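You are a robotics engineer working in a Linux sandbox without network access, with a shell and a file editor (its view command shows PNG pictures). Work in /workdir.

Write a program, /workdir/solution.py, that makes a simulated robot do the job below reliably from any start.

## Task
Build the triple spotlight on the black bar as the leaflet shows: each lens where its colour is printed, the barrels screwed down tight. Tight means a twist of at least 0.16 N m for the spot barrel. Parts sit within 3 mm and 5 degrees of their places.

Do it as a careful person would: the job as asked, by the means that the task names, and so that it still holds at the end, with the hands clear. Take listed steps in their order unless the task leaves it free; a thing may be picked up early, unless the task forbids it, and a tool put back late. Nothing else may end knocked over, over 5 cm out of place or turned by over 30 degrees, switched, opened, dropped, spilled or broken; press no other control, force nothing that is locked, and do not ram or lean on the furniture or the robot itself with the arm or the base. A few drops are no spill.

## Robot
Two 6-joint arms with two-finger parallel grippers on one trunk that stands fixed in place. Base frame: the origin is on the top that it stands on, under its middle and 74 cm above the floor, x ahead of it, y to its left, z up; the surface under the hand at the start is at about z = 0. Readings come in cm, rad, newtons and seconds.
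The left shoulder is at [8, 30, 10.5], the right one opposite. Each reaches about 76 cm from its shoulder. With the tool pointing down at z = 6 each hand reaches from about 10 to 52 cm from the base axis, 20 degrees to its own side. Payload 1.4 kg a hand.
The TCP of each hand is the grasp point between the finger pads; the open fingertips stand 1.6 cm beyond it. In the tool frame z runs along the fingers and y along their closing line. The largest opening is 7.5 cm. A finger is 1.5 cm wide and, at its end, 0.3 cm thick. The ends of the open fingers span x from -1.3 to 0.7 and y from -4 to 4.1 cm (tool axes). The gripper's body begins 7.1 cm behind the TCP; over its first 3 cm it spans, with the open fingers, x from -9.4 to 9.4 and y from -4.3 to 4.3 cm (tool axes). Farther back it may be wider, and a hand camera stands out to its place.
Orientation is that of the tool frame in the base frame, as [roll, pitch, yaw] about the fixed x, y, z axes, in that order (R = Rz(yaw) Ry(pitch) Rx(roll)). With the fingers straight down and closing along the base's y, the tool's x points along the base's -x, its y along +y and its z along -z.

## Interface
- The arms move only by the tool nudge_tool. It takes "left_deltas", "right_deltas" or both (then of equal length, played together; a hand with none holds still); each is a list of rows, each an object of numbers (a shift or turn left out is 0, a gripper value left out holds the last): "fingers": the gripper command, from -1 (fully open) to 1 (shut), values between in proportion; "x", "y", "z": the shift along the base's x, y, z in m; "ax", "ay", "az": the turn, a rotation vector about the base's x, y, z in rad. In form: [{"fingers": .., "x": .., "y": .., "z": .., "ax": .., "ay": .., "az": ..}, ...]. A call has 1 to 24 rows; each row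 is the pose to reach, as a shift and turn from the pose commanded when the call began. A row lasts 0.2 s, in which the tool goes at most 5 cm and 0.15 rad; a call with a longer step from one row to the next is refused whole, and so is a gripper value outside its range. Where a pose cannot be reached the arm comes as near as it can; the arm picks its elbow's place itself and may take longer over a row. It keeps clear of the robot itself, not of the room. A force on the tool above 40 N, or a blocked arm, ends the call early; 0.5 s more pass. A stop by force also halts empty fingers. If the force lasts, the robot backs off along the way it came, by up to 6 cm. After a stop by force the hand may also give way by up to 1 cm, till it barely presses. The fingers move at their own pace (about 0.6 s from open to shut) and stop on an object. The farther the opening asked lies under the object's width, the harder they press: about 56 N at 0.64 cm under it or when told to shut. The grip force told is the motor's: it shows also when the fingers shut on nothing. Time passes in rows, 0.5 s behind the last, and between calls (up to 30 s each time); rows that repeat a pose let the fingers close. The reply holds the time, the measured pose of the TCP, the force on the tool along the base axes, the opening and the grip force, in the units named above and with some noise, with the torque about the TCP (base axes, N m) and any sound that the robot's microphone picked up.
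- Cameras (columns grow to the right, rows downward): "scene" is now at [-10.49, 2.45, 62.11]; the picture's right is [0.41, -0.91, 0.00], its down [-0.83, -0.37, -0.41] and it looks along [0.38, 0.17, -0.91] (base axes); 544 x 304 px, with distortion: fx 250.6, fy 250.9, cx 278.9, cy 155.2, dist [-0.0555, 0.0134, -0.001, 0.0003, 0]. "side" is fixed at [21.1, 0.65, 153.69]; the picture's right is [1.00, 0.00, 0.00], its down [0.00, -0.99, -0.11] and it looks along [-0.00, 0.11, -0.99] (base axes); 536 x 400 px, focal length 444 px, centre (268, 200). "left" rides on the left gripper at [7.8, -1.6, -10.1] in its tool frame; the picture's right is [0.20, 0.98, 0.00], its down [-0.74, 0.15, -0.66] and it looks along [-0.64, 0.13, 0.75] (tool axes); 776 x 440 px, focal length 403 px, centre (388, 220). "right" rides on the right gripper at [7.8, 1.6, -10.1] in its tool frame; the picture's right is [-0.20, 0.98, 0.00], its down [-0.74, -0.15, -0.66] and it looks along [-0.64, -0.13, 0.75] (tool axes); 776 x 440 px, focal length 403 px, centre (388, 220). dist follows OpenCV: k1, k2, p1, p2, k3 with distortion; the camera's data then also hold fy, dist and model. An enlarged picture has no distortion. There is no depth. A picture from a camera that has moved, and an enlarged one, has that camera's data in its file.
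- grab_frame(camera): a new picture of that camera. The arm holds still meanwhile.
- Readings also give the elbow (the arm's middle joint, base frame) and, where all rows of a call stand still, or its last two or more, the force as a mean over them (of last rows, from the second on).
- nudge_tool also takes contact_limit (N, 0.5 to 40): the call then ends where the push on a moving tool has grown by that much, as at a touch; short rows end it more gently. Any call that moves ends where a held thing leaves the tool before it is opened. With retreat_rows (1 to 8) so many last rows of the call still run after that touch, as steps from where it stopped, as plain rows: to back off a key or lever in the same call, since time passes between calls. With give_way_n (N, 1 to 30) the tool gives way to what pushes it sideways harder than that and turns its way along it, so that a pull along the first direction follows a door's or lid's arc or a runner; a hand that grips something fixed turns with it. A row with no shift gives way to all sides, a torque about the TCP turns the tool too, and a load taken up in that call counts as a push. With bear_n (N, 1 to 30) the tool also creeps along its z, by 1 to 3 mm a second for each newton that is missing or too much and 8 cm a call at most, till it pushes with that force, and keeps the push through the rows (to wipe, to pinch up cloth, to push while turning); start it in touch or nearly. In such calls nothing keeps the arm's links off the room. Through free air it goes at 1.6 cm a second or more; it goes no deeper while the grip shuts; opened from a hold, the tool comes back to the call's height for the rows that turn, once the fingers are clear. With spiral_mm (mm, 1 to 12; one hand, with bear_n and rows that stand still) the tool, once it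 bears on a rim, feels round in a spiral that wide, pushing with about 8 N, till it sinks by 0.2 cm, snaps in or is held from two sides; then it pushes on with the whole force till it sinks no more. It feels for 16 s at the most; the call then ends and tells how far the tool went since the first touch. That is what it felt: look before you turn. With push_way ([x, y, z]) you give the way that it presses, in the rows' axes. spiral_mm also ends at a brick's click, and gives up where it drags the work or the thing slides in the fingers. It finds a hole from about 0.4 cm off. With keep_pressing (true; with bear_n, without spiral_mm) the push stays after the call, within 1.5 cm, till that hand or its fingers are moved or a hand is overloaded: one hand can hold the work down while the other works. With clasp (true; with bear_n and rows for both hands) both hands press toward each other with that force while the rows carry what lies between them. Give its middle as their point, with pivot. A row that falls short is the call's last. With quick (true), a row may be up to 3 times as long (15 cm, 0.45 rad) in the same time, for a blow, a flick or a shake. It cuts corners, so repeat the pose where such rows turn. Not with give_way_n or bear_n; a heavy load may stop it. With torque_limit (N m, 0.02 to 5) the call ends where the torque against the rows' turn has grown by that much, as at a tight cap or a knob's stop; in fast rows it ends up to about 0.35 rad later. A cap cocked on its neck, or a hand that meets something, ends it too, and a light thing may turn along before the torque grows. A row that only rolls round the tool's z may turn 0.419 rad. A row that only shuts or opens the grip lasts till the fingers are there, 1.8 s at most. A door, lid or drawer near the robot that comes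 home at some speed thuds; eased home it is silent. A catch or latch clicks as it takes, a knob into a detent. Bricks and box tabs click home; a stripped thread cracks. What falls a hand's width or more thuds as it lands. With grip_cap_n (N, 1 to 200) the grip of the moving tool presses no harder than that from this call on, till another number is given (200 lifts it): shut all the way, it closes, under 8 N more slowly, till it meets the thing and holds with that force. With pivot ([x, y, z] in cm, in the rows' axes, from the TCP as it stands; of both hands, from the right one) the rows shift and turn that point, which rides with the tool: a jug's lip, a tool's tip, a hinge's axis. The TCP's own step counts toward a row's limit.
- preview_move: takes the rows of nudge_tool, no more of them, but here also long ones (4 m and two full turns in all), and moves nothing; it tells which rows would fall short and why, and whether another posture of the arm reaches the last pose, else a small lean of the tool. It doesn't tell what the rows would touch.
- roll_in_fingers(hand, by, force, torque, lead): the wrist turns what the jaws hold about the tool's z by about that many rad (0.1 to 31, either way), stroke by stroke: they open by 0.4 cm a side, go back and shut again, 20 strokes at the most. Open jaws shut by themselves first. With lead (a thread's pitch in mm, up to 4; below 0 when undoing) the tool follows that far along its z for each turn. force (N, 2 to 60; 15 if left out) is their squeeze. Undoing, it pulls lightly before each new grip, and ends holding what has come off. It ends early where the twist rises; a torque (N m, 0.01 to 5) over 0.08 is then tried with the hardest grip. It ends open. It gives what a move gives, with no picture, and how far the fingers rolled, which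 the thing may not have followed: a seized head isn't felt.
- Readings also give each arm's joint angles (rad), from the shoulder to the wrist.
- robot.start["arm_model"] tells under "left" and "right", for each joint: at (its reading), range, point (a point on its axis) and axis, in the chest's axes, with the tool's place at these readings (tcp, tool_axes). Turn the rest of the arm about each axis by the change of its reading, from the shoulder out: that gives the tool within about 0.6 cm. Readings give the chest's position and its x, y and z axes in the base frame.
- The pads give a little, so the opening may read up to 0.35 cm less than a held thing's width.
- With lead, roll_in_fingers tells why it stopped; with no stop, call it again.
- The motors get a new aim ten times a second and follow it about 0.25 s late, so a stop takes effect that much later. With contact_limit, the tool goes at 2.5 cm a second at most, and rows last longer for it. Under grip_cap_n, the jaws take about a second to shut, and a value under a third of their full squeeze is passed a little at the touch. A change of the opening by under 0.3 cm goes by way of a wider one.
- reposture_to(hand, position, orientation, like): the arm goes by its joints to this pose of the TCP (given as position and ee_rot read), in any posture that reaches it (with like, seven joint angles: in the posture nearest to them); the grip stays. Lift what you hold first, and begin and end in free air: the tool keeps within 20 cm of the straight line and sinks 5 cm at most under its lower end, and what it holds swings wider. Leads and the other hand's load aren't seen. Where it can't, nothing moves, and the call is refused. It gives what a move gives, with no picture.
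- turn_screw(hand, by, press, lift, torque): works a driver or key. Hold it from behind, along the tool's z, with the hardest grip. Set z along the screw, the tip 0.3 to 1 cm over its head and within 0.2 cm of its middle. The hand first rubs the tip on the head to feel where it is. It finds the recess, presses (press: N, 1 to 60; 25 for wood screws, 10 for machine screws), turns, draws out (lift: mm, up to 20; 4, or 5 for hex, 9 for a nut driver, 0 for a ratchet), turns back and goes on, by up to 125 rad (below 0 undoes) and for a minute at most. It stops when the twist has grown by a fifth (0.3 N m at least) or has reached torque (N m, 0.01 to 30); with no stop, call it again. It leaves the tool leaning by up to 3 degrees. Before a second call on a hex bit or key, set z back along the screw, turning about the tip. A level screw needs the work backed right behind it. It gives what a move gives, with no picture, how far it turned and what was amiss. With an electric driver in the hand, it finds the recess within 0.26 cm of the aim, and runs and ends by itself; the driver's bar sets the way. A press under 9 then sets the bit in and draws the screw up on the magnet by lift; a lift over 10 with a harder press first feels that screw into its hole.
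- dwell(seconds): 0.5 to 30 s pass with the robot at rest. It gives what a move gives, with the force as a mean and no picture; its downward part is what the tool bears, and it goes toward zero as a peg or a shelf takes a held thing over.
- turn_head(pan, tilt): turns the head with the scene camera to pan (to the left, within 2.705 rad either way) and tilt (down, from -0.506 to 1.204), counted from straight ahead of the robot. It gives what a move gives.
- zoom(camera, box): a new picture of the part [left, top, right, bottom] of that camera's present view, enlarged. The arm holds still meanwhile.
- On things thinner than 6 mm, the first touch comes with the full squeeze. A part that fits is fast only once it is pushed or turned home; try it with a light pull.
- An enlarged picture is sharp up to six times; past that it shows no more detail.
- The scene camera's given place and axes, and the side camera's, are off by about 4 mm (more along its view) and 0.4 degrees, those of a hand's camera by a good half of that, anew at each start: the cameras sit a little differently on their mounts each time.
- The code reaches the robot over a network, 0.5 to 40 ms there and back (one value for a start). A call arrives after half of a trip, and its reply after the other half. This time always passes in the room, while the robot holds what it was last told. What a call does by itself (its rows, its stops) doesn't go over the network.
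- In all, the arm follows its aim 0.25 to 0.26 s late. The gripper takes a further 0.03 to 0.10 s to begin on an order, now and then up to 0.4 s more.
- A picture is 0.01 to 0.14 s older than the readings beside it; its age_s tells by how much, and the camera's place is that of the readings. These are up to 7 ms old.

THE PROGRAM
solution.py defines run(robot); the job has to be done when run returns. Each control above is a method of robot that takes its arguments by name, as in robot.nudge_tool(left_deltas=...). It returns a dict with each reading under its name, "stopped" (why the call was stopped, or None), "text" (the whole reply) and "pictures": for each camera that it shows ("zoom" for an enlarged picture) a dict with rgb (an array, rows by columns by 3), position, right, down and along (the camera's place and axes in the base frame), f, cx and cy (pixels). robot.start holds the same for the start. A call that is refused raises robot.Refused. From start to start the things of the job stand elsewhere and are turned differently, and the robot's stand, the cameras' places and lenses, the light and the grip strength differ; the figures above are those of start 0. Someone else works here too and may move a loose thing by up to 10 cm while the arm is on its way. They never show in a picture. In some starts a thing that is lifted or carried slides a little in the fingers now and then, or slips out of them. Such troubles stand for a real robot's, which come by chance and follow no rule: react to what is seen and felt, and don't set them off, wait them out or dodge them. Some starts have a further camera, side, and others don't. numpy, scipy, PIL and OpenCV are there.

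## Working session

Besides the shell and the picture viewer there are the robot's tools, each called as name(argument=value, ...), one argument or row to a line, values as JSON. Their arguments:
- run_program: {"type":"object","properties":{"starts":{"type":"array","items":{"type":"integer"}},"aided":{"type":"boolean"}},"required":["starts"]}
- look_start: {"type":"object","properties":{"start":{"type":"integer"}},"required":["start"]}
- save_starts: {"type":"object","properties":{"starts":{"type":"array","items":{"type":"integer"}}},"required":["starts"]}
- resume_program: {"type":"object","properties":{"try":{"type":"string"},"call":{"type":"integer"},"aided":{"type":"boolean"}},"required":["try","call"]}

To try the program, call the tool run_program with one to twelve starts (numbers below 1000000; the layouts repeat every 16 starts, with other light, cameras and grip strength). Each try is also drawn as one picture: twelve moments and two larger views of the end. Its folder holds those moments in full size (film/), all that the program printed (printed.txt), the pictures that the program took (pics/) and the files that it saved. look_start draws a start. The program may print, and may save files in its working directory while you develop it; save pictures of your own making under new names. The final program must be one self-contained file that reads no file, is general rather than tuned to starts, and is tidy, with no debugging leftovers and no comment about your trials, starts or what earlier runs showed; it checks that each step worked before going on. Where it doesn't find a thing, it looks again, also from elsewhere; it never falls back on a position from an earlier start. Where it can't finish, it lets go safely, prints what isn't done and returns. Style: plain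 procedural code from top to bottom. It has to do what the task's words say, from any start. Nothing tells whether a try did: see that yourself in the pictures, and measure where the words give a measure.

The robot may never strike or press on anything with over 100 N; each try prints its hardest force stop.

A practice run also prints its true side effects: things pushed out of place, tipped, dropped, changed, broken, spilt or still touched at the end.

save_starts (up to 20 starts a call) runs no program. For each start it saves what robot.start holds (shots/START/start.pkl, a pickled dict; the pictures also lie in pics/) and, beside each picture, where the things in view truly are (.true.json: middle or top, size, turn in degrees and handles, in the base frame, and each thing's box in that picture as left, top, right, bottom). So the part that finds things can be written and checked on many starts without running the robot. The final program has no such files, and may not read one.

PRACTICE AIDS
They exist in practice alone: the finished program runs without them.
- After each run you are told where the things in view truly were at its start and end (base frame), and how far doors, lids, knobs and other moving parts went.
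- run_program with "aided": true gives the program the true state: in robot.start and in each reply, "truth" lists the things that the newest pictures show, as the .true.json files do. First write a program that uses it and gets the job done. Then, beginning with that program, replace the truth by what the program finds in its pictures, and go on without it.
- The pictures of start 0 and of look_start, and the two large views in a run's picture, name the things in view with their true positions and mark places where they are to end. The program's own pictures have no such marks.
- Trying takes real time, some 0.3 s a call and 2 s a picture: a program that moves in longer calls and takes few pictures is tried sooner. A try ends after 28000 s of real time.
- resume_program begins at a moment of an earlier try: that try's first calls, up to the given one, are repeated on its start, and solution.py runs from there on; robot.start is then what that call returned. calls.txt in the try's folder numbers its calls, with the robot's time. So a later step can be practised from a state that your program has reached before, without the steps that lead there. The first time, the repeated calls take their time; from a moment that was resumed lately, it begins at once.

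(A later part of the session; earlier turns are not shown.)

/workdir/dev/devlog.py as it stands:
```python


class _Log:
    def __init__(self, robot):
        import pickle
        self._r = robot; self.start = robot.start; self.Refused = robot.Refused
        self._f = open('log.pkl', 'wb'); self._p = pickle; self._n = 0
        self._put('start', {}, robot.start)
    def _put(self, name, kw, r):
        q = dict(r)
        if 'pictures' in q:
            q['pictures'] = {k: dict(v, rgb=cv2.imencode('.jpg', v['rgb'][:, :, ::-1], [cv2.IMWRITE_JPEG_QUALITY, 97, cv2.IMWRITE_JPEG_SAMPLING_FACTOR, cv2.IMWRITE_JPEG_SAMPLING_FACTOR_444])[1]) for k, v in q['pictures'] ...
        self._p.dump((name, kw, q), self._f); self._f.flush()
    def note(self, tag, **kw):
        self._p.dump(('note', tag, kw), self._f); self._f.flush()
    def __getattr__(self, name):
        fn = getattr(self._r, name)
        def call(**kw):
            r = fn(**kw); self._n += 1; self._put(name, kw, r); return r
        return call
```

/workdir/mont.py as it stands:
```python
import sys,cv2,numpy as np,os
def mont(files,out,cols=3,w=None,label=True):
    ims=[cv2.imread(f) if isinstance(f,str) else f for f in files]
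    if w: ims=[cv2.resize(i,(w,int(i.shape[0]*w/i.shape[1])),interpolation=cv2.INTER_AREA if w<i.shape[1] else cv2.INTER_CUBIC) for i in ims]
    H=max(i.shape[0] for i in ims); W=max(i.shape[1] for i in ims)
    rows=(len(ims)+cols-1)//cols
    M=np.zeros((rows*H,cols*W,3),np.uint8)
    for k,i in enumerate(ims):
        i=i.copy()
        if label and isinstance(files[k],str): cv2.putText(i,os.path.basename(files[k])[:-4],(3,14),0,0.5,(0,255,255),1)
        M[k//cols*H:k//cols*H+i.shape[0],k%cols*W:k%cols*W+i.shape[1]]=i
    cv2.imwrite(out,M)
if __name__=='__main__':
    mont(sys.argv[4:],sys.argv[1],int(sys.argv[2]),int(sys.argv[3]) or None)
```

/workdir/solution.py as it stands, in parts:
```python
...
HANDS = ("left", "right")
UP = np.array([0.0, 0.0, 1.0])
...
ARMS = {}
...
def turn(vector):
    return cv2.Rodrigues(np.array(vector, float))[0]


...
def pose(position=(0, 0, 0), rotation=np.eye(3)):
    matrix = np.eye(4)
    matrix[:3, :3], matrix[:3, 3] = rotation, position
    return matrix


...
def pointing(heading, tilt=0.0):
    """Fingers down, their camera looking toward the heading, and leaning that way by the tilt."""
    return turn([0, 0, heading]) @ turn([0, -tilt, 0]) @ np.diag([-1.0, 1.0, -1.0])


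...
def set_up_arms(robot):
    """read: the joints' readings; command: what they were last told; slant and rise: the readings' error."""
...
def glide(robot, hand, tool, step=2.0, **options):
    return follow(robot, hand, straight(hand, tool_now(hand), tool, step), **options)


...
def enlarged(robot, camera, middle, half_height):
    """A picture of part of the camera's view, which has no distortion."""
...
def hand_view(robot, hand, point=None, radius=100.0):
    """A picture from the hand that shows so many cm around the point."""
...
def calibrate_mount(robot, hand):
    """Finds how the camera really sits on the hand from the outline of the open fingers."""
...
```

run_program(
  starts=[0,1,2,3],
  aided=true,
)

```text
start 0: the program ran to its end; ended at 26 s after 32 calls; force stops 0; side effects: none; picture: runs/017_start0/film.png
truly, at the start (base frame, cm): ceiling bar middle [19.3, 4.7, 1.7], turned -72.0 degrees; heat sink middle [21.3, 26.6, 1.8], turned 123.0 degrees; led module middle [38.0, 10.1, 0.6], turned 9.0 degrees; reflector cup middle [16.0, 60.3, 1.2], turned 44.0 degrees; amber lens middle [33.3, 2.7, 0.6], turned 124.0 degrees; heat sink middle [15.4, 44.1, 1.8], turned 149.0 degrees; led module middle [38.4, 33.1, 0.6], turned 156.0 degrees; reflector cup middle [32.0, 58.9, 1.2], turned 44.0 degrees; white lens middle [33.1, -32.8, 0.6], turned 10.0 degrees; heat sink middle [32.2, 48.1, 1.8], turned -61.0 degrees; led module middle [46.6, 54.0, 0.6], turned 130.0 degrees; reflector cup middle [40.0, 23.6, 1.2], turned 110.0 degrees; blue lens middle [39.0, -18.4, 0.6], turned -171.0 degrees; spot barrel middle [4.8, -12.8, 3.5], turned -66.0 degrees; spot barrel middle [16.8, -20.5, 3.5], turned -125.0 degrees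; spot barrel middle [43.1, -2.9, 3.5], turned -85.0 degrees
truly, at the end (base frame, cm): ceiling bar middle [19.3, 4.7, 1.7], turned -72.0 degrees; heat sink middle [21.3, 26.6, 1.8], turned 123.0 degrees; led module middle [38.0, 10.1, 0.6], turned 9.0 degrees; reflector cup middle [16.0, 60.3, 1.2], turned 44.0 degrees; amber lens middle [33.3, 2.7, 0.6], turned 124.0 degrees; heat sink middle [15.4, 44.1, 1.8], turned 149.0 degrees; led module middle [38.4, 33.1, 0.6], turned 156.0 degrees; reflector cup middle [32.0, 58.9, 1.2], turned 44.0 degrees; white lens middle [33.1, -32.8, 0.6], turned 10.0 degrees; heat sink middle [32.2, 48.1, 1.8], turned -61.0 degrees; led module middle [46.6, 54.0, 0.6], turned 130.0 degrees; reflector cup middle [40.0, 23.6, 1.2], turned 110.0 degrees; blue lens middle [39.0, -18.4, 0.6], turned -171.0 degrees; spot barrel middle [4.8, -12.8, 3.5], turned -66.0 degrees; spot barrel middle [16.8, -20.5, 3.5], turned -125.0 degrees; spot barrel middle [43.1, -2.9, 3.5], turned -85.0 degrees
True [ 1.45 -0.04  1.67  1.49  0.   -0.01]
True [-1.45 -0.03  1.65  1.49 -0.01 -0.01]
[]

start 1: the program ran to its end; ended at 26 s after 32 calls; force stops 0; side effects: none; picture: runs/017_start1/film.png
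truly, at the start (base frame, cm): ceiling bar middle [26.9, -1.8, 1.7], turned -92.0 degrees; heat sink middle [39.0, 4.7, 1.8], turned -116.0 degrees; led module middle [45.0, 37.8, 0.6], turned -84.0 degrees; reflector cup middle [37.6, -11.0, 1.2], turned 57.0 degrees; amber lens middle [35.5, -49.4, 0.6], turned 76.0 degrees; heat sink middle [50.0, 16.0, 1.8], turned 132.0 degrees; led module middle [17.6, 18.9, 0.6], turned 16.0 degrees; reflector cup middle [35.8, 42.3, 1.2], turned -127.0 degrees; white lens middle [15.2, -38.7, 0.6], turned 10.0 degrees; heat sink middle [23.4, 33.8, 1.8], turned -26.0 degrees; led module middle [16.8, -3.7, 0.6], turned 50.0 degrees; reflector cup middle [34.1, 25.6, 1.2], turned 116.0 degrees; blue lens middle [35.2, -24.4, 0.6], turned 4.0 degrees; spot barrel middle [48.6, -55.5, 3.5], turned -153.0 degrees; spot barrel middle [5.7, -51.2, 3.5], turned -179.0 degrees; spot barrel middle [37.1, -38.3, 3.5], turned 122.0 degrees
truly, at the end (base frame, cm): ceiling bar middle [26.9, -1.8, 1.7], turned -92.0 degrees; heat sink middle [39.0, 4.7, 1.8], turned -116.0 degrees; led module middle [45.0, 37.8, 0.6], turned -84.0 degrees; reflector cup middle [37.6, -11.0, 1.2], turned 57.0 degrees; amber lens middle [35.5, -49.4, 0.6], turned 76.0 degrees; heat sink middle [50.0, 16.0, 1.8], turned 132.0 degrees; led module middle [17.6, 18.9, 0.6], turned 16.0 degrees; reflector cup middle [35.8, 42.3, 1.2], turned -127.0 degrees; white lens middle [15.2, -38.7, 0.6], turned 10.0 degrees; heat sink middle [23.4, 33.8, 1.8], turned -26.0 degrees; led module middle [16.8, -3.7, 0.6], turned 50.0 degrees; reflector cup middle [34.1, 25.6, 1.2], turned 116.0 degrees; blue lens middle [35.2, -24.4, 0.6], turned 4.0 degrees; spot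 barrel middle [48.6, -55.5, 3.5], turned -153.0 degrees; spot barrel middle [5.7, -51.2, 3.5], turned -179.0 degrees; spot barrel middle [37.1, -38.3, 3.5], turned 122.0 degrees
True [ 1.45 -0.04  1.66  1.49 -0.01 -0.01]
True [-1.44 -0.03  1.65  1.5  -0.    0.01]
[]

start 2: the program ran to its end; ended at 27 s after 32 calls; force stops 0; side effects: none; picture: runs/017_start2/film.png
truly, at the start (base frame, cm): ceiling bar middle [38.9, 0.9, 1.7], turned 67.0 degrees; heat sink middle [25.1, 34.8, 1.8], turned 173.0 degrees; led module middle [46.4, 41.6, 0.6], turned 156.0 degrees; reflector cup middle [34.5, 47.2, 1.2], turned 93.0 degrees; amber lens middle [29.7, -25.5, 0.6], turned 163.0 degrees; heat sink middle [17.9, 34.4, 1.8], turned 153.0 degrees; led module middle [35.0, 39.6, 0.6], turned -14.0 degrees; reflector cup middle [34.7, 25.2, 1.2], turned -96.0 degrees; white lens middle [21.5, -24.6, 0.6], turned 24.0 degrees; heat sink middle [26.1, 43.4, 1.8], turned -49.0 degrees; led module middle [17.1, 16.7, 0.6], turned -167.0 degrees; reflector cup middle [43.5, 22.8, 1.2], turned 164.0 degrees; blue lens middle [45.2, -23.4, 0.6], turned 59.0 degrees; spot barrel middle [41.3, -31.1, 3.5], turned 173.0 degrees; spot barrel middle [14.9, -12.3, 3.5], turned 96.0 degrees; spot barrel middle [47.1, -47.6, 3.5], turned -21.0 degrees
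truly, at the end (base frame, cm): ceiling bar middle [38.9, 0.9, 1.7], turned 67.0 degrees; heat sink middle [25.1, 34.8, 1.8], turned 173.0 degrees; led module middle [46.4, 41.6, 0.6], turned 156.0 degrees; reflector cup middle [34.5, 47.2, 1.2], turned 93.0 degrees; amber lens middle [29.7, -25.5, 0.6], turned 163.0 degrees; heat sink middle [17.9, 34.4, 1.8], turned 153.0 degrees; led module middle [35.0, 39.6, 0.6], turned -14.0 degrees; reflector cup middle [34.7, 25.2, 1.2], turned -96.0 degrees; white lens middle [21.5, -24.6, 0.6], turned 24.0 degrees; heat sink middle [26.1, 43.4, 1.8], turned -49.0 degrees; led module middle [17.1, 16.7, 0.6], turned -167.0 degrees; reflector cup middle [43.5, 22.8, 1.2], turned 164.0 degrees; blue lens middle [45.2, -23.4, 0.6], turned 59.0 degrees; spot barrel middle [41.3, -31.1, 3.5], turned 173.0 degrees; spot barrel middle [14.9, -12.3, 3.5], turned 96.0 degrees; spot barrel middle [47.1, -47.6, 3.5], turned -21.0 degrees
True [ 1.45 -0.02  1.65  1.5   0.01 -0.01]
True [-1.45 -0.03  1.65  1.49 -0.    0.01]
[]

start 3: the program ran to its end; ended at 26 s after 32 calls; force stops 0; side effects: none; picture: runs/017_start3/film.png
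truly, at the start (base frame, cm): ceiling bar middle [31.8, -17.9, 1.7], turned -89.0 degrees; heat sink middle [6.5, -13.0, 1.8], turned -29.0 degrees; led module middle [24.5, 8.3, 0.6], turned 17.0 degrees; reflector cup middle [41.0, 29.8, 1.2], turned 169.0 degrees; amber lens middle [48.1, -49.0, 0.6], turned 98.0 degrees; heat sink middle [40.8, 7.0, 1.8], turned 167.0 degrees; led module middle [42.7, -11.9, 0.6], turned 92.0 degrees; reflector cup middle [51.6, 13.9, 1.2], turned -32.0 degrees; white lens middle [26.2, -40.3, 0.6], turned 80.0 degrees; heat sink middle [15.3, -4.2, 1.8], turned -92.0 degrees; led module middle [36.1, 13.8, 0.6], turned -61.0 degrees; reflector cup middle [29.5, 25.7, 1.2], turned -28.0 degrees; blue lens middle [41.1, -32.6, 0.6], turned 67.0 degrees; spot barrel middle [14.7, -16.7, 3.5], turned 77.0 degrees; spot barrel middle [13.1, -51.0, 3.5], turned -15.0 degrees; spot barrel middle [42.0, -22.2, 3.5], turned 15.0 degrees
truly, at the end (base frame, cm): ceiling bar middle [31.8, -17.9, 1.7], turned -89.0 degrees; heat sink middle [6.5, -13.0, 1.8], turned -29.0 degrees; led module middle [24.5, 8.3, 0.6], turned 17.0 degrees; reflector cup middle [41.0, 29.8, 1.2], turned 169.0 degrees; amber lens middle [48.1, -49.0, 0.6], turned 98.0 degrees; heat sink middle [40.8, 7.0, 1.8], turned 167.0 degrees; led module middle [42.7, -11.9, 0.6], turned 92.0 degrees; reflector cup middle [51.6, 13.9, 1.2], turned -32.0 degrees; heat sink middle [15.3, -4.2, 1.8], turned -92.0 degrees; led module middle [36.1, 13.8, 0.6], turned -61.0 degrees; reflector cup middle [29.5, 25.7, 1.2], turned -28.0 degrees; blue lens middle [41.1, -32.6, 0.6], turned 67.0 degrees; spot barrel middle [14.7, -16.7, 3.5], turned 77.0 degrees; spot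 barrel middle [13.1, -51.0, 3.5], turned -15.0 degrees; spot barrel middle [42.0, -22.2, 3.5], turned 15.0 degrees; strip pack middle [21.5, 58.5, 0.8], turned 3.0 degrees
True [ 1.45 -0.03  1.65  1.49  0.   -0.  ]
True [-1.45 -0.03  1.65  1.49 -0.    0.  ]
[]
```

```bash
cd /workdir; ls runs | tail -4
```

```text
017_start0
017_start1
017_start2
017_start3
```

```bash
cd /workdir && ls runs/017_start1/pics | head -50 | tr '\n' ' ' && python3 mont.py /tmp/m.png 4 480 $(ls runs/017_start1/pics/*zoom*.png)
```

```text
000_left.json 000_left.png 000_right.json 000_right.png 000_scene.json 000_scene.png 000_side.json 000_side.png 002_zoom.json 002_zoom.png 006_zoom.json 006_zoom.png 010_zoom.json 010_zoom.png 014_zoom.json 014_zoom.png 017_zoom.json 017_zoom.png 018_zoom.json 018_zoom.png 019_zoom.json 019_zoom.png 021_zoom.json 021_zoom.png 022_zoom.json 022_zoom.png 023_zoom.json 023_zoom.png 026_zoom.json 026_zoom.png 027_zoom.json 027_zoom.png 028_zoom.json 028_zoom.png 030_zoom.json 030_zoom.png 031_zoom.json 031_zoom.png 032_zoom.json 032_zoom.png 034_zoom.json 034_zoom.png 035_zoom.json 035_zoom.png 036_zoom.json 036_zoom.png 
```

View /tmp/m.png

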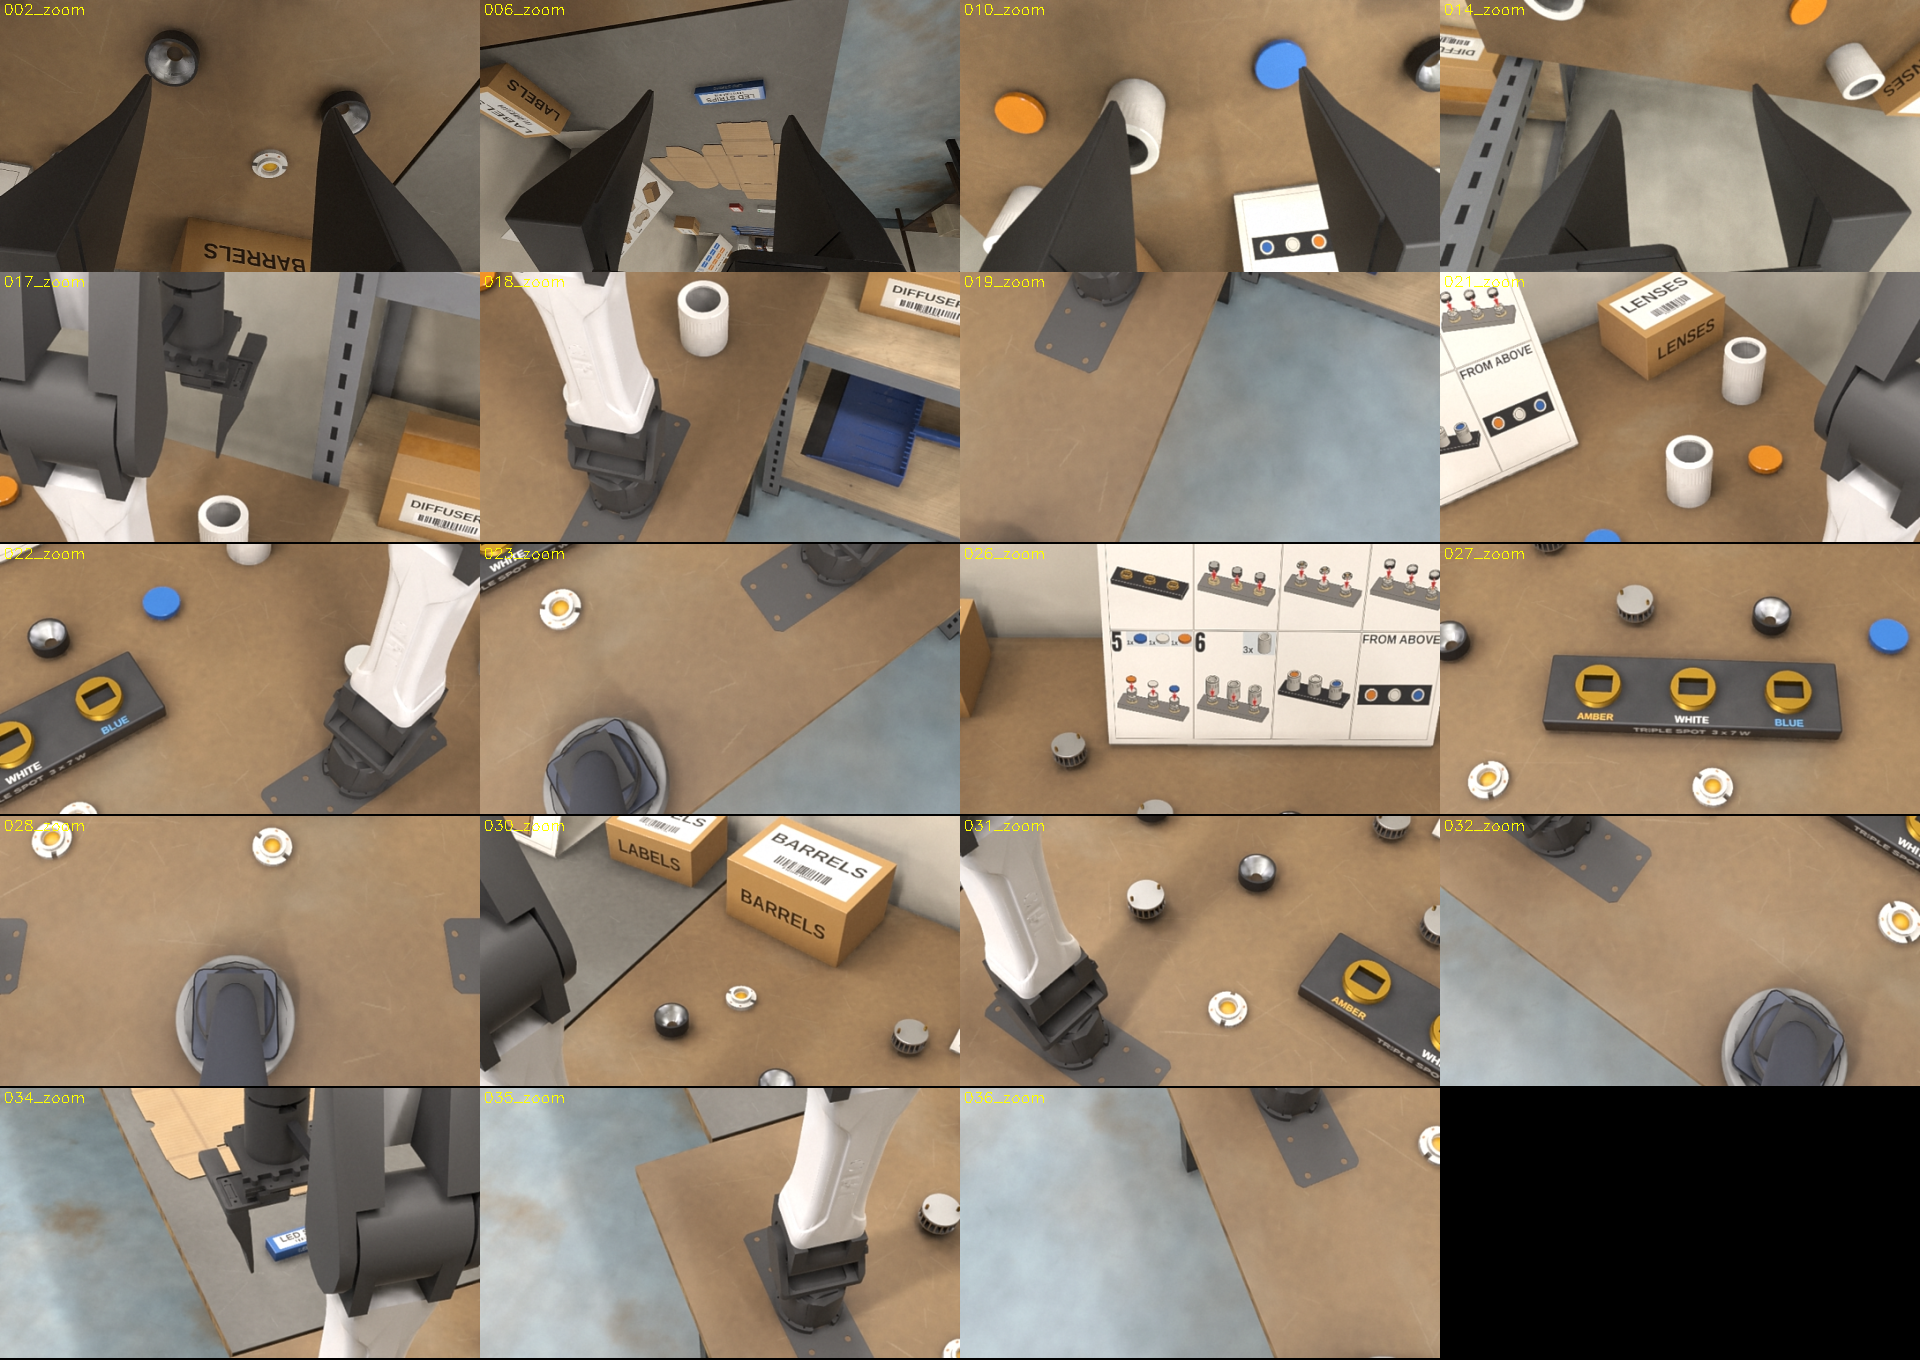

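```bash
cd /workdir && cat > dev/x5.py <<'E'
def sweep(robot,pans,deps):
    lens=robot.start['pictures']['scene']
    for pan in pans:
        r=robot.turn_head(pan=pan,tilt=1.01)
        for dep in deps:
            enlarged(robot,'scene',np.array([lens['cx'],lens['cy']+lens['f']*np.tan(dep)]),lens['f']*.22); robot.note('tile')
def run(robot):
    robot=_Log(robot); np.set_printoptions(precision=2,suppress=True,linewidth=200)
    set_up_arms(robot)
    sweep(robot,(1.15,-1.15),(-.29,0))
    for hand in HANDS:
        side=np.sign(ARMS[hand]['shoulder'][1])
        at=lambda sw,r,z,t=0,h=0: pose(ARMS[hand]['shoulder']*[1,1,0]+turn([0,0,side*sw])@[r,0,0]+UP*z,pointing(side*(sw+h),t))
        glide(robot,hand,at(0,22,17),3)
        ok=calibrate_mount(robot,hand)
        v=hand_view(robot,hand); robot.note('view',hand=hand,pose=v['pose'],tool=v['tool'],width=v['width'])
        glide(robot,hand,at(.7,16,17,0,1.6),3)
        v=hand_view(robot,hand); robot.note('view',hand=hand,pose=v['pose'],tool=v['tool'],width=v['width'])
        glide(robot,hand,at(1.35,22,17),3)
    sweep(robot,(-1.2,-.6,0,.6,1.2),(-.29,0,.29))
E
cat src/*.py dev/devlog.py dev/x5.py > solution.py
```

```text
(no output)
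```

run_program(
  starts=[16,17,18,19,20,21,22,23,24,25,26,27],
  aided=true,
)

```text
start 16: the program ran to its end; ended at 39 s after 40 calls; force stops 0; side effects: none; picture: runs/018_start16/film.png
truly, at the start (base frame, cm): ceiling bar middle [19.3, 4.7, 1.7], turned -72.0 degrees; heat sink middle [21.3, 26.6, 1.8], turned 123.0 degrees; led module middle [38.0, 10.1, 0.6], turned 9.0 degrees; reflector cup middle [16.0, 60.3, 1.2], turned 44.0 degrees; amber lens middle [33.3, 2.7, 0.6], turned 124.0 degrees; heat sink middle [15.4, 44.1, 1.8], turned 149.0 degrees; led module middle [38.4, 33.1, 0.6], turned 156.0 degrees; reflector cup middle [32.0, 58.9, 1.2], turned 44.0 degrees; white lens middle [33.1, -32.8, 0.6], turned 10.0 degrees; heat sink middle [32.2, 48.1, 1.8], turned -61.0 degrees; led module middle [46.6, 54.0, 0.6], turned 130.0 degrees; reflector cup middle [40.0, 23.6, 1.2], turned 110.0 degrees; blue lens middle [39.0, -18.4, 0.6], turned -171.0 degrees; spot barrel middle [4.8, -12.8, 3.5], turned -66.0 degrees; spot barrel middle [16.8, -20.5, 3.5], turned -125.0 degrees; spot barrel middle [43.1, -2.9, 3.5], turned -85.0 degrees
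truly, at the end (base frame, cm): ceiling bar middle [19.3, 4.7, 1.7], turned -72.0 degrees; heat sink middle [21.3, 26.6, 1.8], turned 123.0 degrees; led module middle [38.0, 10.1, 0.6], turned 9.0 degrees; reflector cup middle [16.0, 60.3, 1.2], turned 44.0 degrees; amber lens middle [33.3, 2.7, 0.6], turned 124.0 degrees; heat sink middle [15.4, 44.1, 1.8], turned 149.0 degrees; led module middle [38.4, 33.1, 0.6], turned 156.0 degrees; reflector cup middle [32.0, 58.9, 1.2], turned 44.0 degrees; white lens middle [33.1, -32.8, 0.6], turned 10.0 degrees; heat sink middle [32.2, 48.1, 1.8], turned -61.0 degrees; led module middle [46.6, 54.0, 0.6], turned 130.0 degrees; reflector cup middle [40.0, 23.6, 1.2], turned 110.0 degrees; blue lens middle [39.0, -18.4, 0.6], turned -171.0 degrees; spot barrel middle [4.8, -12.8, 3.5], turned -66.0 degrees; spot barrel middle [16.8, -20.5, 3.5], turned -125.0 degrees; spot barrel middle [43.1, -2.9, 3.5], turned -85.0 degrees

start 17: the program ran to its end; ended at 40 s after 40 calls; force stops 0; side effects: none; picture: runs/018_start17/film.png
truly, at the start (base frame, cm): ceiling bar middle [26.9, -1.8, 1.7], turned -92.0 degrees; heat sink middle [39.0, 4.7, 1.8], turned -116.0 degrees; led module middle [45.0, 37.8, 0.6], turned -84.0 degrees; reflector cup middle [37.6, -11.0, 1.2], turned 57.0 degrees; amber lens middle [35.5, -49.4, 0.6], turned 76.0 degrees; heat sink middle [50.0, 16.0, 1.8], turned 132.0 degrees; led module middle [17.6, 18.9, 0.6], turned 16.0 degrees; reflector cup middle [35.8, 42.3, 1.2], turned -127.0 degrees; white lens middle [15.2, -38.7, 0.6], turned 10.0 degrees; heat sink middle [23.4, 33.8, 1.8], turned -26.0 degrees; led module middle [16.8, -3.7, 0.6], turned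 50.0 degrees; reflector cup middle [34.1, 25.6, 1.2], turned 116.0 degrees; blue lens middle [35.2, -24.4, 0.6], turned 4.0 degrees; spot barrel middle [48.6, -55.5, 3.5], turned -153.0 degrees; spot barrel middle [5.7, -51.2, 3.5], turned -179.0 degrees; spot barrel middle [37.1, -38.3, 3.5], turned 122.0 degrees
truly, at the end (base frame, cm): ceiling bar middle [26.9, -1.8, 1.7], turned -92.0 degrees; heat sink middle [39.0, 4.7, 1.8], turned -116.0 degrees; led module middle [45.0, 37.8, 0.6], turned -84.0 degrees; reflector cup middle [37.6, -11.0, 1.2], turned 57.0 degrees; amber lens middle [35.5, -49.4, 0.6], turned 76.0 degrees; heat sink middle [50.0, 16.0, 1.8], turned 132.0 degrees; led module middle [17.6, 18.9, 0.6], turned 16.0 degrees; reflector cup middle [35.8, 42.3, 1.2], turned -127.0 degrees; white lens middle [15.2, -38.7, 0.6], turned 10.0 degrees; heat sink middle [23.4, 33.8, 1.8], turned -26.0 degrees; led module middle [16.8, -3.7, 0.6], turned 50.0 degrees; reflector cup middle [34.1, 25.6, 1.2], turned 116.0 degrees; blue lens middle [35.2, -24.4, 0.6], turned 4.0 degrees; spot barrel middle [48.6, -55.5, 3.5], turned -153.0 degrees; spot barrel middle [5.7, -51.2, 3.5], turned -179.0 degrees; spot barrel middle [37.1, -38.3, 3.5], turned 122.0 degrees

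start 18: the program ran to its end; ended at 39 s after 40 calls; force stops 0; side effects: none; picture: runs/018_start18/film.png
truly, at the start (base frame, cm): ceiling bar middle [38.9, 0.9, 1.7], turned 67.0 degrees; heat sink middle [25.1, 34.8, 1.8], turned 173.0 degrees; led module middle [46.4, 41.6, 0.6], turned 156.0 degrees; reflector cup middle [34.5, 47.2, 1.2], turned 93.0 degrees; amber lens middle [29.7, -25.5, 0.6], turned 163.0 degrees; heat sink middle [17.9, 34.4, 1.8], turned 153.0 degrees; led module middle [35.0, 39.6, 0.6], turned -14.0 degrees; reflector cup middle [34.7, 25.2, 1.2], turned -96.0 degrees; white lens middle [21.5, -24.6, 0.6], turned 24.0 degrees; heat sink middle [26.1, 43.4, 1.8], turned -49.0 degrees; led module middle [17.1, 16.7, 0.6], turned -167.0 degrees; reflector cup middle [43.5, 22.8, 1.2], turned 164.0 degrees; blue lens middle [45.2, -23.4, 0.6], turned 59.0 degrees; spot barrel middle [41.3, -31.1, 3.5], turned 173.0 degrees; spot barrel middle [14.9, -12.3, 3.5], turned 96.0 degrees; spot barrel middle [47.1, -47.6, 3.5], turned -21.0 degrees
truly, at the end (base frame, cm): ceiling bar middle [38.9, 0.9, 1.7], turned 67.0 degrees; heat sink middle [25.1, 34.8, 1.8], turned 173.0 degrees; led module middle [46.4, 41.6, 0.6], turned 156.0 degrees; reflector cup middle [34.5, 47.2, 1.2], turned 93.0 degrees; amber lens middle [29.7, -25.5, 0.6], turned 163.0 degrees; heat sink middle [17.9, 34.4, 1.8], turned 153.0 degrees; led module middle [35.0, 39.6, 0.6], turned -14.0 degrees; reflector cup middle [34.7, 25.2, 1.2], turned -96.0 degrees; white lens middle [21.5, -24.6, 0.6], turned 24.0 degrees; heat sink middle [26.1, 43.4, 1.8], turned -49.0 degrees; led module middle [17.1, 16.7, 0.6], turned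 -167.0 degrees; reflector cup middle [43.5, 22.8, 1.2], turned 164.0 degrees; blue lens middle [45.2, -23.4, 0.6], turned 59.0 degrees; spot barrel middle [41.3, -31.1, 3.5], turned 173.0 degrees; spot barrel middle [14.9, -12.3, 3.5], turned 96.0 degrees; spot barrel middle [47.1, -47.6, 3.5], turned -21.0 degrees

start 19: the program ran to its end; ended at 39 s after 40 calls; force stops 0; side effects: none; picture: runs/018_start19/film.png
truly, at the start (base frame, cm): ceiling bar middle [31.8, -17.9, 1.7], turned -89.0 degrees; heat sink middle [6.5, -13.0, 1.8], turned -29.0 degrees; led module middle [24.5, 8.3, 0.6], turned 17.0 degrees; reflector cup middle [41.0, 29.8, 1.2], turned 169.0 degrees; amber lens middle [48.1, -49.0, 0.6], turned 98.0 degrees; heat sink middle [40.8, 7.0, 1.8], turned 167.0 degrees; led module middle [42.7, -11.9, 0.6], turned 92.0 degrees; reflector cup middle [51.6, 13.9, 1.2], turned -32.0 degrees; white lens middle [26.2, -40.3, 0.6], turned 80.0 degrees; heat sink middle [15.3, -4.2, 1.8], turned -92.0 degrees; led module middle [36.1, 13.8, 0.6], turned -61.0 degrees; reflector cup middle [29.5, 25.7, 1.2], turned -28.0 degrees; blue lens middle [41.1, -32.6, 0.6], turned 67.0 degrees; spot barrel middle [14.7, -16.7, 3.5], turned 77.0 degrees; spot barrel middle [13.1, -51.0, 3.5], turned -15.0 degrees; spot barrel middle [42.0, -22.2, 3.5], turned 15.0 degrees
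truly, at the end (base frame, cm): ceiling bar middle [31.8, -17.9, 1.7], turned -89.0 degrees; heat sink middle [6.5, -13.0, 1.8], turned -29.0 degrees; led module middle [24.5, 8.3, 0.6], turned 17.0 degrees; reflector cup middle [41.0, 29.8, 1.2], turned 169.0 degrees; amber lens middle [48.1, -49.0, 0.6], turned 98.0 degrees; heat sink middle [40.8, 7.0, 1.8], turned 167.0 degrees; led module middle [42.7, -11.9, 0.6], turned 92.0 degrees; reflector cup middle [51.6, 13.9, 1.2], turned -32.0 degrees; heat sink middle [15.3, -4.2, 1.8], turned -92.0 degrees; led module middle [36.1, 13.8, 0.6], turned -61.0 degrees; reflector cup middle [29.5, 25.7, 1.2], turned -28.0 degrees; blue lens middle [41.1, -32.6, 0.6], turned 67.0 degrees; spot barrel middle [14.7, -16.7, 3.5], turned 77.0 degrees; spot barrel middle [13.1, -51.0, 3.5], turned -15.0 degrees; spot barrel middle [42.0, -22.2, 3.5], turned 15.0 degrees; strip pack middle [21.5, 58.5, 0.8], turned 3.0 degrees

start 20: the program ran to its end; ended at 39 s after 40 calls; force stops 0; side effects: none; picture: runs/018_start20/film.png
truly, at the start (base frame, cm): ceiling bar middle [33.8, -17.4, 1.7], turned -93.0 degrees; heat sink middle [43.1, 11.0, 1.8], turned 95.0 degrees; led module middle [22.8, -2.5, 0.6], turned 17.0 degrees; reflector cup middle [20.1, -13.8, 1.2], turned -3.0 degrees; amber lens middle [34.7, -45.6, 0.6], turned -158.0 degrees; heat sink middle [49.8, 16.7, 1.8], turned -77.0 degrees; led module middle [5.4, 15.0, 0.6], turned 12.0 degrees; reflector cup middle [33.6, 22.3, 1.2], turned -114.0 degrees; white lens middle [52.2, -46.3, 0.6], turned 67.0 degrees; heat sink middle [35.8, 13.4, 1.8], turned 14.0 degrees; led module middle [41.1, 2.7, 0.6], turned -54.0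 degrees; reflector cup middle [14.3, 13.7, 1.2], turned -157.0 degrees; blue lens middle [12.5, -16.5, 0.6], turned 86.0 degrees; spot barrel middle [45.7, -13.5, 3.5], turned 94.0 degrees; spot barrel middle [29.9, -58.6, 3.5], turned -1.0 degrees; spot barrel middle [44.5, -33.5, 3.5], turned -17.0 degrees
truly, at the end (base frame, cm): ceiling bar middle [33.8, -17.4, 1.7], turned -93.0 degrees; heat sink middle [43.1, 11.0, 1.8], turned 95.0 degrees; led module middle [22.8, -2.5, 0.6], turned 17.0 degrees; reflector cup middle [20.1, -13.8, 1.2], turned -3.0 degrees; amber lens middle [34.7, -45.6, 0.6], turned -158.0 degrees; heat sink middle [49.8, 16.7, 1.8], turned -77.0 degrees; led module middle [5.4, 15.0, 0.6], turned 12.0 degrees; reflector cup middle [33.6, 22.3, 1.2], turned -114.0 degrees; white lens middle [52.2, -46.3, 0.6], turned 67.0 degrees; heat sink middle [35.8, 13.4, 1.8], turned 14.0 degrees; led module middle [41.1, 2.7, 0.6], turned -54.0 degrees; reflector cup middle [14.3, 13.7, 1.2], turned -157.0 degrees; blue lens middle [12.5, -16.5, 0.6], turned 86.0 degrees; spot barrel middle [45.7, -13.5, 3.5], turned 94.0 degrees; spot barrel middle [29.9, -58.6, 3.5], turned -1.0 degrees; strip pack middle [21.5, 58.5, 0.8], turned 3.0 degrees

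start 21: the program ran to its end; ended at 39 s after 40 calls; force stops 0; side effects: none; picture: runs/018_start21/film.png
truly, at the start (base frame, cm): ceiling bar middle [31.0, -16.5, 1.7], turned -91.0 degrees; heat sink middle [41.6, -11.3, 1.8], turned -74.0 degrees; led module middle [45.4, -3.0, 0.6], turned -77.0 degrees; reflector cup middle [34.2, 11.7, 1.2], turned 152.0 degrees; amber lens middle [42.4, -28.2, 0.6], turned -45.0 degrees; heat sink middle [39.9, 23.4, 1.8], turned 8.0 degrees; led module middle [22.2, 4.1, 0.6], turned 103.0 degrees; reflector cup middle [13.1, -8.3, 1.2], turned 93.0 degrees; white lens middle [37.0, -39.2, 0.6], turned 144.0 degrees; heat sink middle [50.9, 16.4, 1.8], turned -23.0 degrees; led module middle [29.5, 3.0, 0.6], turned 11.0 degrees; reflector cup middle [30.4, 25.1, 1.2], turned -30.0 degrees; blue lens middle [24.3, -65.9, 0.6], turned -162.0 degrees; spot barrel middle [46.5, -43.1, 3.5], turned -155.0 degrees; spot barrel middle [35.7, -59.4, 3.5], turned 96.0 degrees; spot barrel middle [21.0, -40.3, 3.5], turned -104.0 degrees
truly, at the end (base frame, cm): ceiling bar middle [31.0, -16.5, 1.7], turned -91.0 degrees; heat sink middle [41.6, -11.3, 1.8], turned -74.0 degrees; led module middle [45.4, -3.0, 0.6], turned -77.0 degrees; reflector cup middle [34.2, 11.7, 1.2], turned 152.0 degrees; amber lens middle [42.4, -28.2, 0.6], turned -45.0 degrees; heat sink middle [39.9, 23.4, 1.8], turned 8.0 degrees; led module middle [22.2, 4.1, 0.6], turned 103.0 degrees; reflector cup middle [13.1, -8.3, 1.2], turned 93.0 degrees; white lens middle [37.0, -39.2, 0.6], turned 144.0 degrees; heat sink middle [50.9, 16.4, 1.8], turned -23.0 degrees; led module middle [29.5, 3.0, 0.6], turned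 11.0 degrees; reflector cup middle [30.4, 25.1, 1.2], turned -30.0 degrees; blue lens middle [24.3, -65.9, 0.6], turned -162.0 degrees; spot barrel middle [46.5, -43.1, 3.5], turned -155.0 degrees; spot barrel middle [35.7, -59.4, 3.5], turned 96.0 degrees; spot barrel middle [21.0, -40.3, 3.5], turned -104.0 degrees

start 22: the program ran to its end; ended at 40 s after 40 calls; force stops 0; side effects: none; picture: runs/018_start22/film.png
truly, at the start (base frame, cm): ceiling bar middle [31.5, -6.5, 1.7], turned -90.0 degrees; heat sink middle [47.9, 29.6, 1.8], turned -146.0 degrees; led module middle [19.2, -13.1, 0.6], turned 128.0 degrees; reflector cup middle [25.3, 44.0, 1.2], turned 74.0 degrees; amber lens middle [16.9, -22.1, 0.6], turned 2.0 degrees; heat sink middle [19.6, -3.9, 1.8], turned 161.0 degrees; led module middle [42.4, 1.0, 0.6], turned 0.0 degrees; reflector cup middle [27.8, 17.8, 1.2], turned -165.0 degrees; white lens middle [39.5, -40.6, 0.6], turned -40.0 degrees; heat sink middle [28.1, 25.4, 1.8], turned 160.0 degrees; led module middle [14.3, 15.2, 0.6], turned 17.0 degrees; reflector cup middle [16.6, 27.6, 1.2], turned -133.0 degrees; blue lens middle [30.1, -40.1, 0.6], turned -145.0 degrees; spot barrel middle [41.7, -9.9, 3.5], turned -107.0 degrees; spot barrel middle [32.3, -30.0, 3.5], turned -27.0 degrees; spot barrel middle [40.7, -27.4, 3.5], turned 1.0 degrees
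truly, at the end (base frame, cm): ceiling bar middle [31.5, -6.5, 1.7], turned -90.0 degrees; heat sink middle [47.9, 29.6, 1.8], turned -146.0 degrees; led module middle [19.2, -13.1, 0.6], turned 128.0 degrees; reflector cup middle [25.3, 44.0, 1.2], turned 74.0 degrees; amber lens middle [16.9, -22.1, 0.6], turned 2.0 degrees; heat sink middle [19.6, -3.9, 1.8], turned 161.0 degrees; led module middle [42.4, 1.0, 0.6], turned 0.0 degrees; reflector cup middle [27.8, 17.8, 1.2], turned -165.0 degrees; white lens middle [39.5, -40.6, 0.6], turned -40.0 degrees; heat sink middle [28.1, 25.4, 1.8], turned 160.0 degrees; led module middle [14.3, 15.2, 0.6], turned 17.0 degrees; reflector cup middle [16.6, 27.6, 1.2], turned -133.0 degrees; blue lens middle [30.1, -40.1, 0.6], turned -145.0 degrees; spot barrel middle [41.7, -9.9, 3.5], turned -107.0 degrees; spot barrel middle [32.3, -30.0, 3.5], turned -27.0 degrees; spot barrel middle [40.7, -27.4, 3.5], turned 1.0 degrees

start 23: the program ran to its end; ended at 39 s after 40 calls; force stops 0; side effects: none; picture: runs/018_start23/film.png
truly, at the start (base frame, cm): ceiling bar middle [36.9, -1.4, 1.7], turned -105.0 degrees; heat sink middle [21.6, 52.1, 1.8], turned -162.0 degrees; led module middle [19.0, 17.1, 0.6], turned 42.0 degrees; reflector cup middle [41.9, 27.8, 1.2], turned 135.0 degrees; amber lens middle [20.1, -22.9, 0.6], turned 85.0 degrees; heat sink middle [21.6, 42.9, 1.8], turned -163.0 degrees; led module middle [40.5, 50.6, 0.6], turned 140.0 degrees; reflector cup middle [37.8, 41.6, 1.2], turned -93.0 degrees; white lens middle [36.7, -39.1, 0.6], turned 98.0 degrees; heat sink middle [26.6, 34.1, 1.8], turned 137.0 degrees; led module middle [46.6, 38.9, 0.6], turned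 -139.0 degrees; reflector cup middle [23.7, 24.2, 1.2], turned 1.0 degrees; blue lens middle [46.8, -32.1, 0.6], turned 79.0 degrees; spot barrel middle [21.5, 6.5, 3.5], turned -12.0 degrees; spot barrel middle [33.2, -30.1, 3.5], turned -131.0 degrees; spot barrel middle [21.8, -44.4, 3.5], turned 0.0 degrees
truly, at the end (base frame, cm): ceiling bar middle [36.9, -1.4, 1.7], turned -105.0 degrees; heat sink middle [21.6, 52.1, 1.8], turned -162.0 degrees; led module middle [19.0, 17.1, 0.6], turned 42.0 degrees; reflector cup middle [41.9, 27.8, 1.2], turned 135.0 degrees; amber lens middle [20.1, -22.9, 0.6], turned 85.0 degrees; heat sink middle [21.6, 42.9, 1.8], turned -163.0 degrees; led module middle [40.5, 50.6, 0.6], turned 140.0 degrees; reflector cup middle [37.8, 41.6, 1.2], turned -93.0 degrees; white lens middle [36.7, -39.1, 0.6], turned 98.0 degrees; heat sink middle [26.6, 34.1, 1.8], turned 137.0 degrees; led module middle [46.6, 38.9, 0.6], turned -139.0 degrees; reflector cup middle [23.7, 24.2, 1.2], turned 1.0 degrees; blue lens middle [46.8, -32.1, 0.6], turned 79.0 degrees; spot barrel middle [21.5, 6.5, 3.5], turned -12.0 degrees; spot barrel middle [33.2, -30.1, 3.5], turned -131.0 degrees; spot barrel middle [21.8, -44.4, 3.5], turned 0.0 degrees

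start 24: the program ran to its end; ended at 40 s after 40 calls; force stops 0; side effects: none; picture: runs/018_start24/film.png
truly, at the start (base frame, cm): ceiling bar middle [31.6, -12.9, 1.7], turned 96.0 degrees; heat sink middle [20.4, 19.7, 1.8], turned 165.0 degrees; led module middle [46.5, -0.4, 0.6], turned 159.0 degrees; reflector cup middle [23.6, 32.6, 1.2], turned -100.0 degrees; amber lens middle [33.6, -35.1, 0.6], turned 118.0 degrees; heat sink middle [30.0, 24.6, 1.8], turned 111.0 degrees; led module middle [47.7, 40.8, 0.6], turned 96.0 degrees; reflector cup middle [16.0, 2.1, 1.2], turned 137.0 degrees; white lens middle [29.3, -48.1, 0.6], turned 26.0 degrees; heat sink middle [38.3, 26.5, 1.8], turned -77.0 degrees; led module middle [45.1, 20.9, 0.6], turned -89.0 degrees; reflector cup middle [30.5, 14.5, 1.2], turned -79.0 degrees; blue lens middle [16.4, -17.0, 0.6], turned 33.0 degrees; spot barrel middle [43.1, -29.0, 3.5], turned -170.0 degrees; spot barrel middle [44.8, -19.1, 3.5], turned 109.0 degrees; spot barrel middle [55.1, -38.7, 3.5], turned -53.0 degrees
truly, at the end (base frame, cm): ceiling bar middle [31.6, -12.9, 1.7], turned 96.0 degrees; heat sink middle [20.4, 19.7, 1.8], turned 165.0 degrees; led module middle [46.5, -0.4, 0.6], turned 159.0 degrees; reflector cup middle [23.6, 32.6, 1.2], turned -100.0 degrees; amber lens middle [33.6, -35.1, 0.6], turned 118.0 degrees; heat sink middle [30.0, 24.6, 1.8], turned 111.0 degrees; led module middle [47.7, 40.8, 0.6], turned 96.0 degrees; reflector cup middle [16.0, 2.1, 1.2], turned 137.0 degrees; white lens middle [29.3, -48.1, 0.6], turned 26.0 degrees; heat sink middle [38.3, 26.5, 1.8], turned -77.0 degrees; led module middle [45.1, 20.9, 0.6], turned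 -89.0 degrees; reflector cup middle [30.5, 14.5, 1.2], turned -79.0 degrees; blue lens middle [16.4, -17.0, 0.6], turned 33.0 degrees; spot barrel middle [43.1, -29.0, 3.5], turned -170.0 degrees; spot barrel middle [44.8, -19.1, 3.5], turned 109.0 degrees; spot barrel middle [55.1, -38.7, 3.5], turned -53.0 degrees

start 25: the program ran to its end; ended at 39 s after 40 calls; force stops 0; side effects: none; picture: runs/018_start25/film.png
truly, at the start (base frame, cm): ceiling bar middle [33.2, 6.1, 1.7], turned 90.0 degrees; heat sink middle [13.3, 10.8, 1.8], turned -142.0 degrees; led module middle [42.4, 35.0, 0.6], turned -67.0 degrees; reflector cup middle [19.3, 19.5, 1.2], turned 18.0 degrees; amber lens middle [43.7, -11.9, 0.6], turned -137.0 degrees; heat sink middle [19.4, 52.1, 1.8], turned 160.0 degrees; led module middle [34.3, 46.4, 0.6], turned 169.0 degrees; reflector cup middle [19.3, 33.3, 1.2], turned -142.0 degrees; white lens middle [39.3, -46.7, 0.6], turned -99.0 degrees; heat sink middle [22.4, 7.5, 1.8], turned 4.0 degrees; led module middle [51.2, 41.2, 0.6], turned -107.0 degrees; reflector cup middle [63.0, 32.1, 1.2], turned 144.0 degrees; blue lens middle [20.9, -16.8, 0.6], turned 111.0 degrees; spot barrel middle [10.6, -4.4, 3.5], turned 28.0 degrees; spot barrel middle [44.6, -36.3, 3.5], turned -141.0 degrees; spot barrel middle [20.6, -41.0, 3.5], turned -60.0 degrees
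truly, at the end (base frame, cm): ceiling bar middle [33.2, 6.1, 1.7], turned 90.0 degrees; heat sink middle [13.3, 10.8, 1.8], turned -142.0 degrees; led module middle [42.4, 35.0, 0.6], turned -67.0 degrees; reflector cup middle [19.3, 19.5, 1.2], turned 18.0 degrees; amber lens middle [43.7, -11.9, 0.6], turned -137.0 degrees; led module middle [34.3, 46.4, 0.6], turned 169.0 degrees; reflector cup middle [19.3, 33.3, 1.2], turned -142.0 degrees; white lens middle [39.3, -46.7, 0.6], turned -99.0 degrees; heat sink middle [22.4, 7.5, 1.8], turned 4.0 degrees; led module middle [51.2, 41.2, 0.6], turned -107.0 degrees; reflector cup middle [63.0, 32.1, 1.2], turned 144.0 degrees; blue lens middle [20.9, -16.8, 0.6], turned 111.0 degrees; spot barrel middle [10.6, -4.4, 3.5], turned 28.0 degrees; spot barrel middle [44.6, -36.3, 3.5], turned -141.0 degrees; spot barrel middle [20.6, -41.0, 3.5], turned -60.0 degrees; strip pack middle [21.5, 78.5, 0.8], turned 3.0 degrees

start 26: the program ran to its end; ended at 39 s after 40 calls; force stops 0; side effects: none; picture: runs/018_start26/film.png
truly, at the start (base frame, cm): ceiling bar middle [31.8, -4.7, 1.7], turned -92.0 degrees; heat sink middle [44.5, 38.1, 1.8], turned 170.0 degrees; led module middle [19.1, -5.1, 0.6], turned -11.0 degrees; reflector cup middle [37.1, 17.7, 1.2], turned -121.0 degrees; amber lens middle [31.6, -60.3, 0.6], turned 20.0 degrees; heat sink middle [53.7, 14.2, 1.8], turned 73.0 degrees; led module middle [9.4, 16.5, 0.6], turned -68.0 degrees; reflector cup middle [45.0, -3.3, 1.2], turned -80.0 degrees; white lens middle [16.1, -16.3, 0.6], turned 14.0 degrees; heat sink middle [50.6, 30.8, 1.8], turned -46.0 degrees; reflector cup middle [21.8, 27.8, 1.2], turned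 -132.0 degrees; blue lens middle [33.7, -38.2, 0.6], turned -63.0 degrees; spot barrel middle [43.8, -28.0, 3.5], turned -62.0 degrees; spot barrel middle [40.8, -58.4, 3.5], turned 1.0 degrees; spot barrel middle [42.3, -18.6, 3.5], turned -152.0 degrees; leaflet middle [60.7, -14.9, 13.3], turned -95.0 degrees
truly, at the end (base frame, cm): ceiling bar middle [31.8, -4.7, 1.7], turned -92.0 degrees; heat sink middle [44.5, 38.1, 1.8], turned 170.0 degrees; led module middle [19.1, -5.1, 0.6], turned -11.0 degrees; reflector cup middle [37.1, 17.7, 1.2], turned -121.0 degrees; amber lens middle [31.6, -60.3, 0.6], turned 20.0 degrees; heat sink middle [53.7, 14.2, 1.8], turned 73.0 degrees; led module middle [9.4, 16.5, 0.6], turned -68.0 degrees; reflector cup middle [45.0, -3.3, 1.2], turned -80.0 degrees; white lens middle [16.1, -16.3, 0.6], turned 14.0 degrees; heat sink middle [50.6, 30.8, 1.8], turned -46.0 degrees; reflector cup middle [21.8, 27.8, 1.2], turned -132.0 degrees; blue lens middle [33.7, -38.2, 0.6], turned -63.0 degrees; spot barrel middle [38.6, -26.1, 3.5], turned -63.0 degrees; spot barrel middle [40.8, -58.4, 3.5], turned 1.0 degrees; spot barrel middle [42.3, -18.6, 3.5], turned -152.0 degrees; strip pack middle [21.5, 68.5, 0.8], turned 3.0 degrees

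start 27: the program ran to its end; ended at 40 s after 40 calls; force stops 0; side effects: none; picture: runs/018_start27/film.png
truly, at the start (base frame, cm): ceiling bar middle [22.4, -11.0, 1.7], turned -83.0 degrees; heat sink middle [35.5, -0.7, 1.8], turned 163.0 degrees; led module middle [11.0, 12.1, 0.6], turned 126.0 degrees; reflector cup middle [10.3, 4.2, 1.2], turned 125.0 degrees; amber lens middle [0.9, -19.5, 0.6], turned 1.0 degrees; heat sink middle [-4.1, 22.2, 1.8], turned -32.0 degrees; reflector cup middle [31.5, 11.9, 1.2], turned -84.0 degrees; white lens middle [25.5, -52.9, 0.6], turned 24.0 degrees; heat sink middle [26.9, 34.4, 1.8], turned -130.0 degrees; led module middle [28.5, 24.2, 0.6], turned 96.0 degrees; reflector cup middle [22.7, 17.2, 1.2], turned 36.0 degrees; blue lens middle [36.3, -15.7, 0.6], turned 91.0 degrees; spot barrel middle [35.1, -28.3, 3.5], turned 31.0 degrees; spot barrel middle [41.6, -48.4, 3.5], turned 31.0 degrees; spot barrel middle [8.7, -44.8, 3.5], turned -135.0 degrees; supply carton middle [54.5, 39.5, 4.5], turned -93.0 degrees
truly, at the end (base frame, cm): ceiling bar middle [22.4, -11.0, 1.7], turned -83.0 degrees; heat sink middle [35.5, -0.7, 1.8], turned 163.0 degrees; led module middle [11.0, 12.1, 0.6], turned 126.0 degrees; reflector cup middle [10.3, 4.2, 1.2], turned 125.0 degrees; amber lens middle [0.9, -19.5, 0.6], turned 1.0 degrees; heat sink middle [-4.1, 22.2, 1.8], turned -32.0 degrees; led module middle [24.9, 43.4, 0.6], turned -116.0 degrees; reflector cup middle [31.5, 11.9, 1.2], turned -84.0 degrees; white lens middle [25.5, -52.9, 0.6], turned 24.0 degrees; heat sink middle [26.9, 34.4, 1.8], turned -130.0 degrees; led module middle [28.5, 24.2, 0.6], turned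 96.0 degrees; reflector cup middle [22.7, 17.2, 1.2], turned 36.0 degrees; blue lens middle [36.3, -15.7, 0.6], turned 91.0 degrees; spot barrel middle [35.1, -28.3, 3.5], turned 31.0 degrees; spot barrel middle [41.6, -48.4, 3.5], turned 31.0 degrees; spot barrel middle [8.7, -44.8, 3.5], turned -135.0 degrees
```

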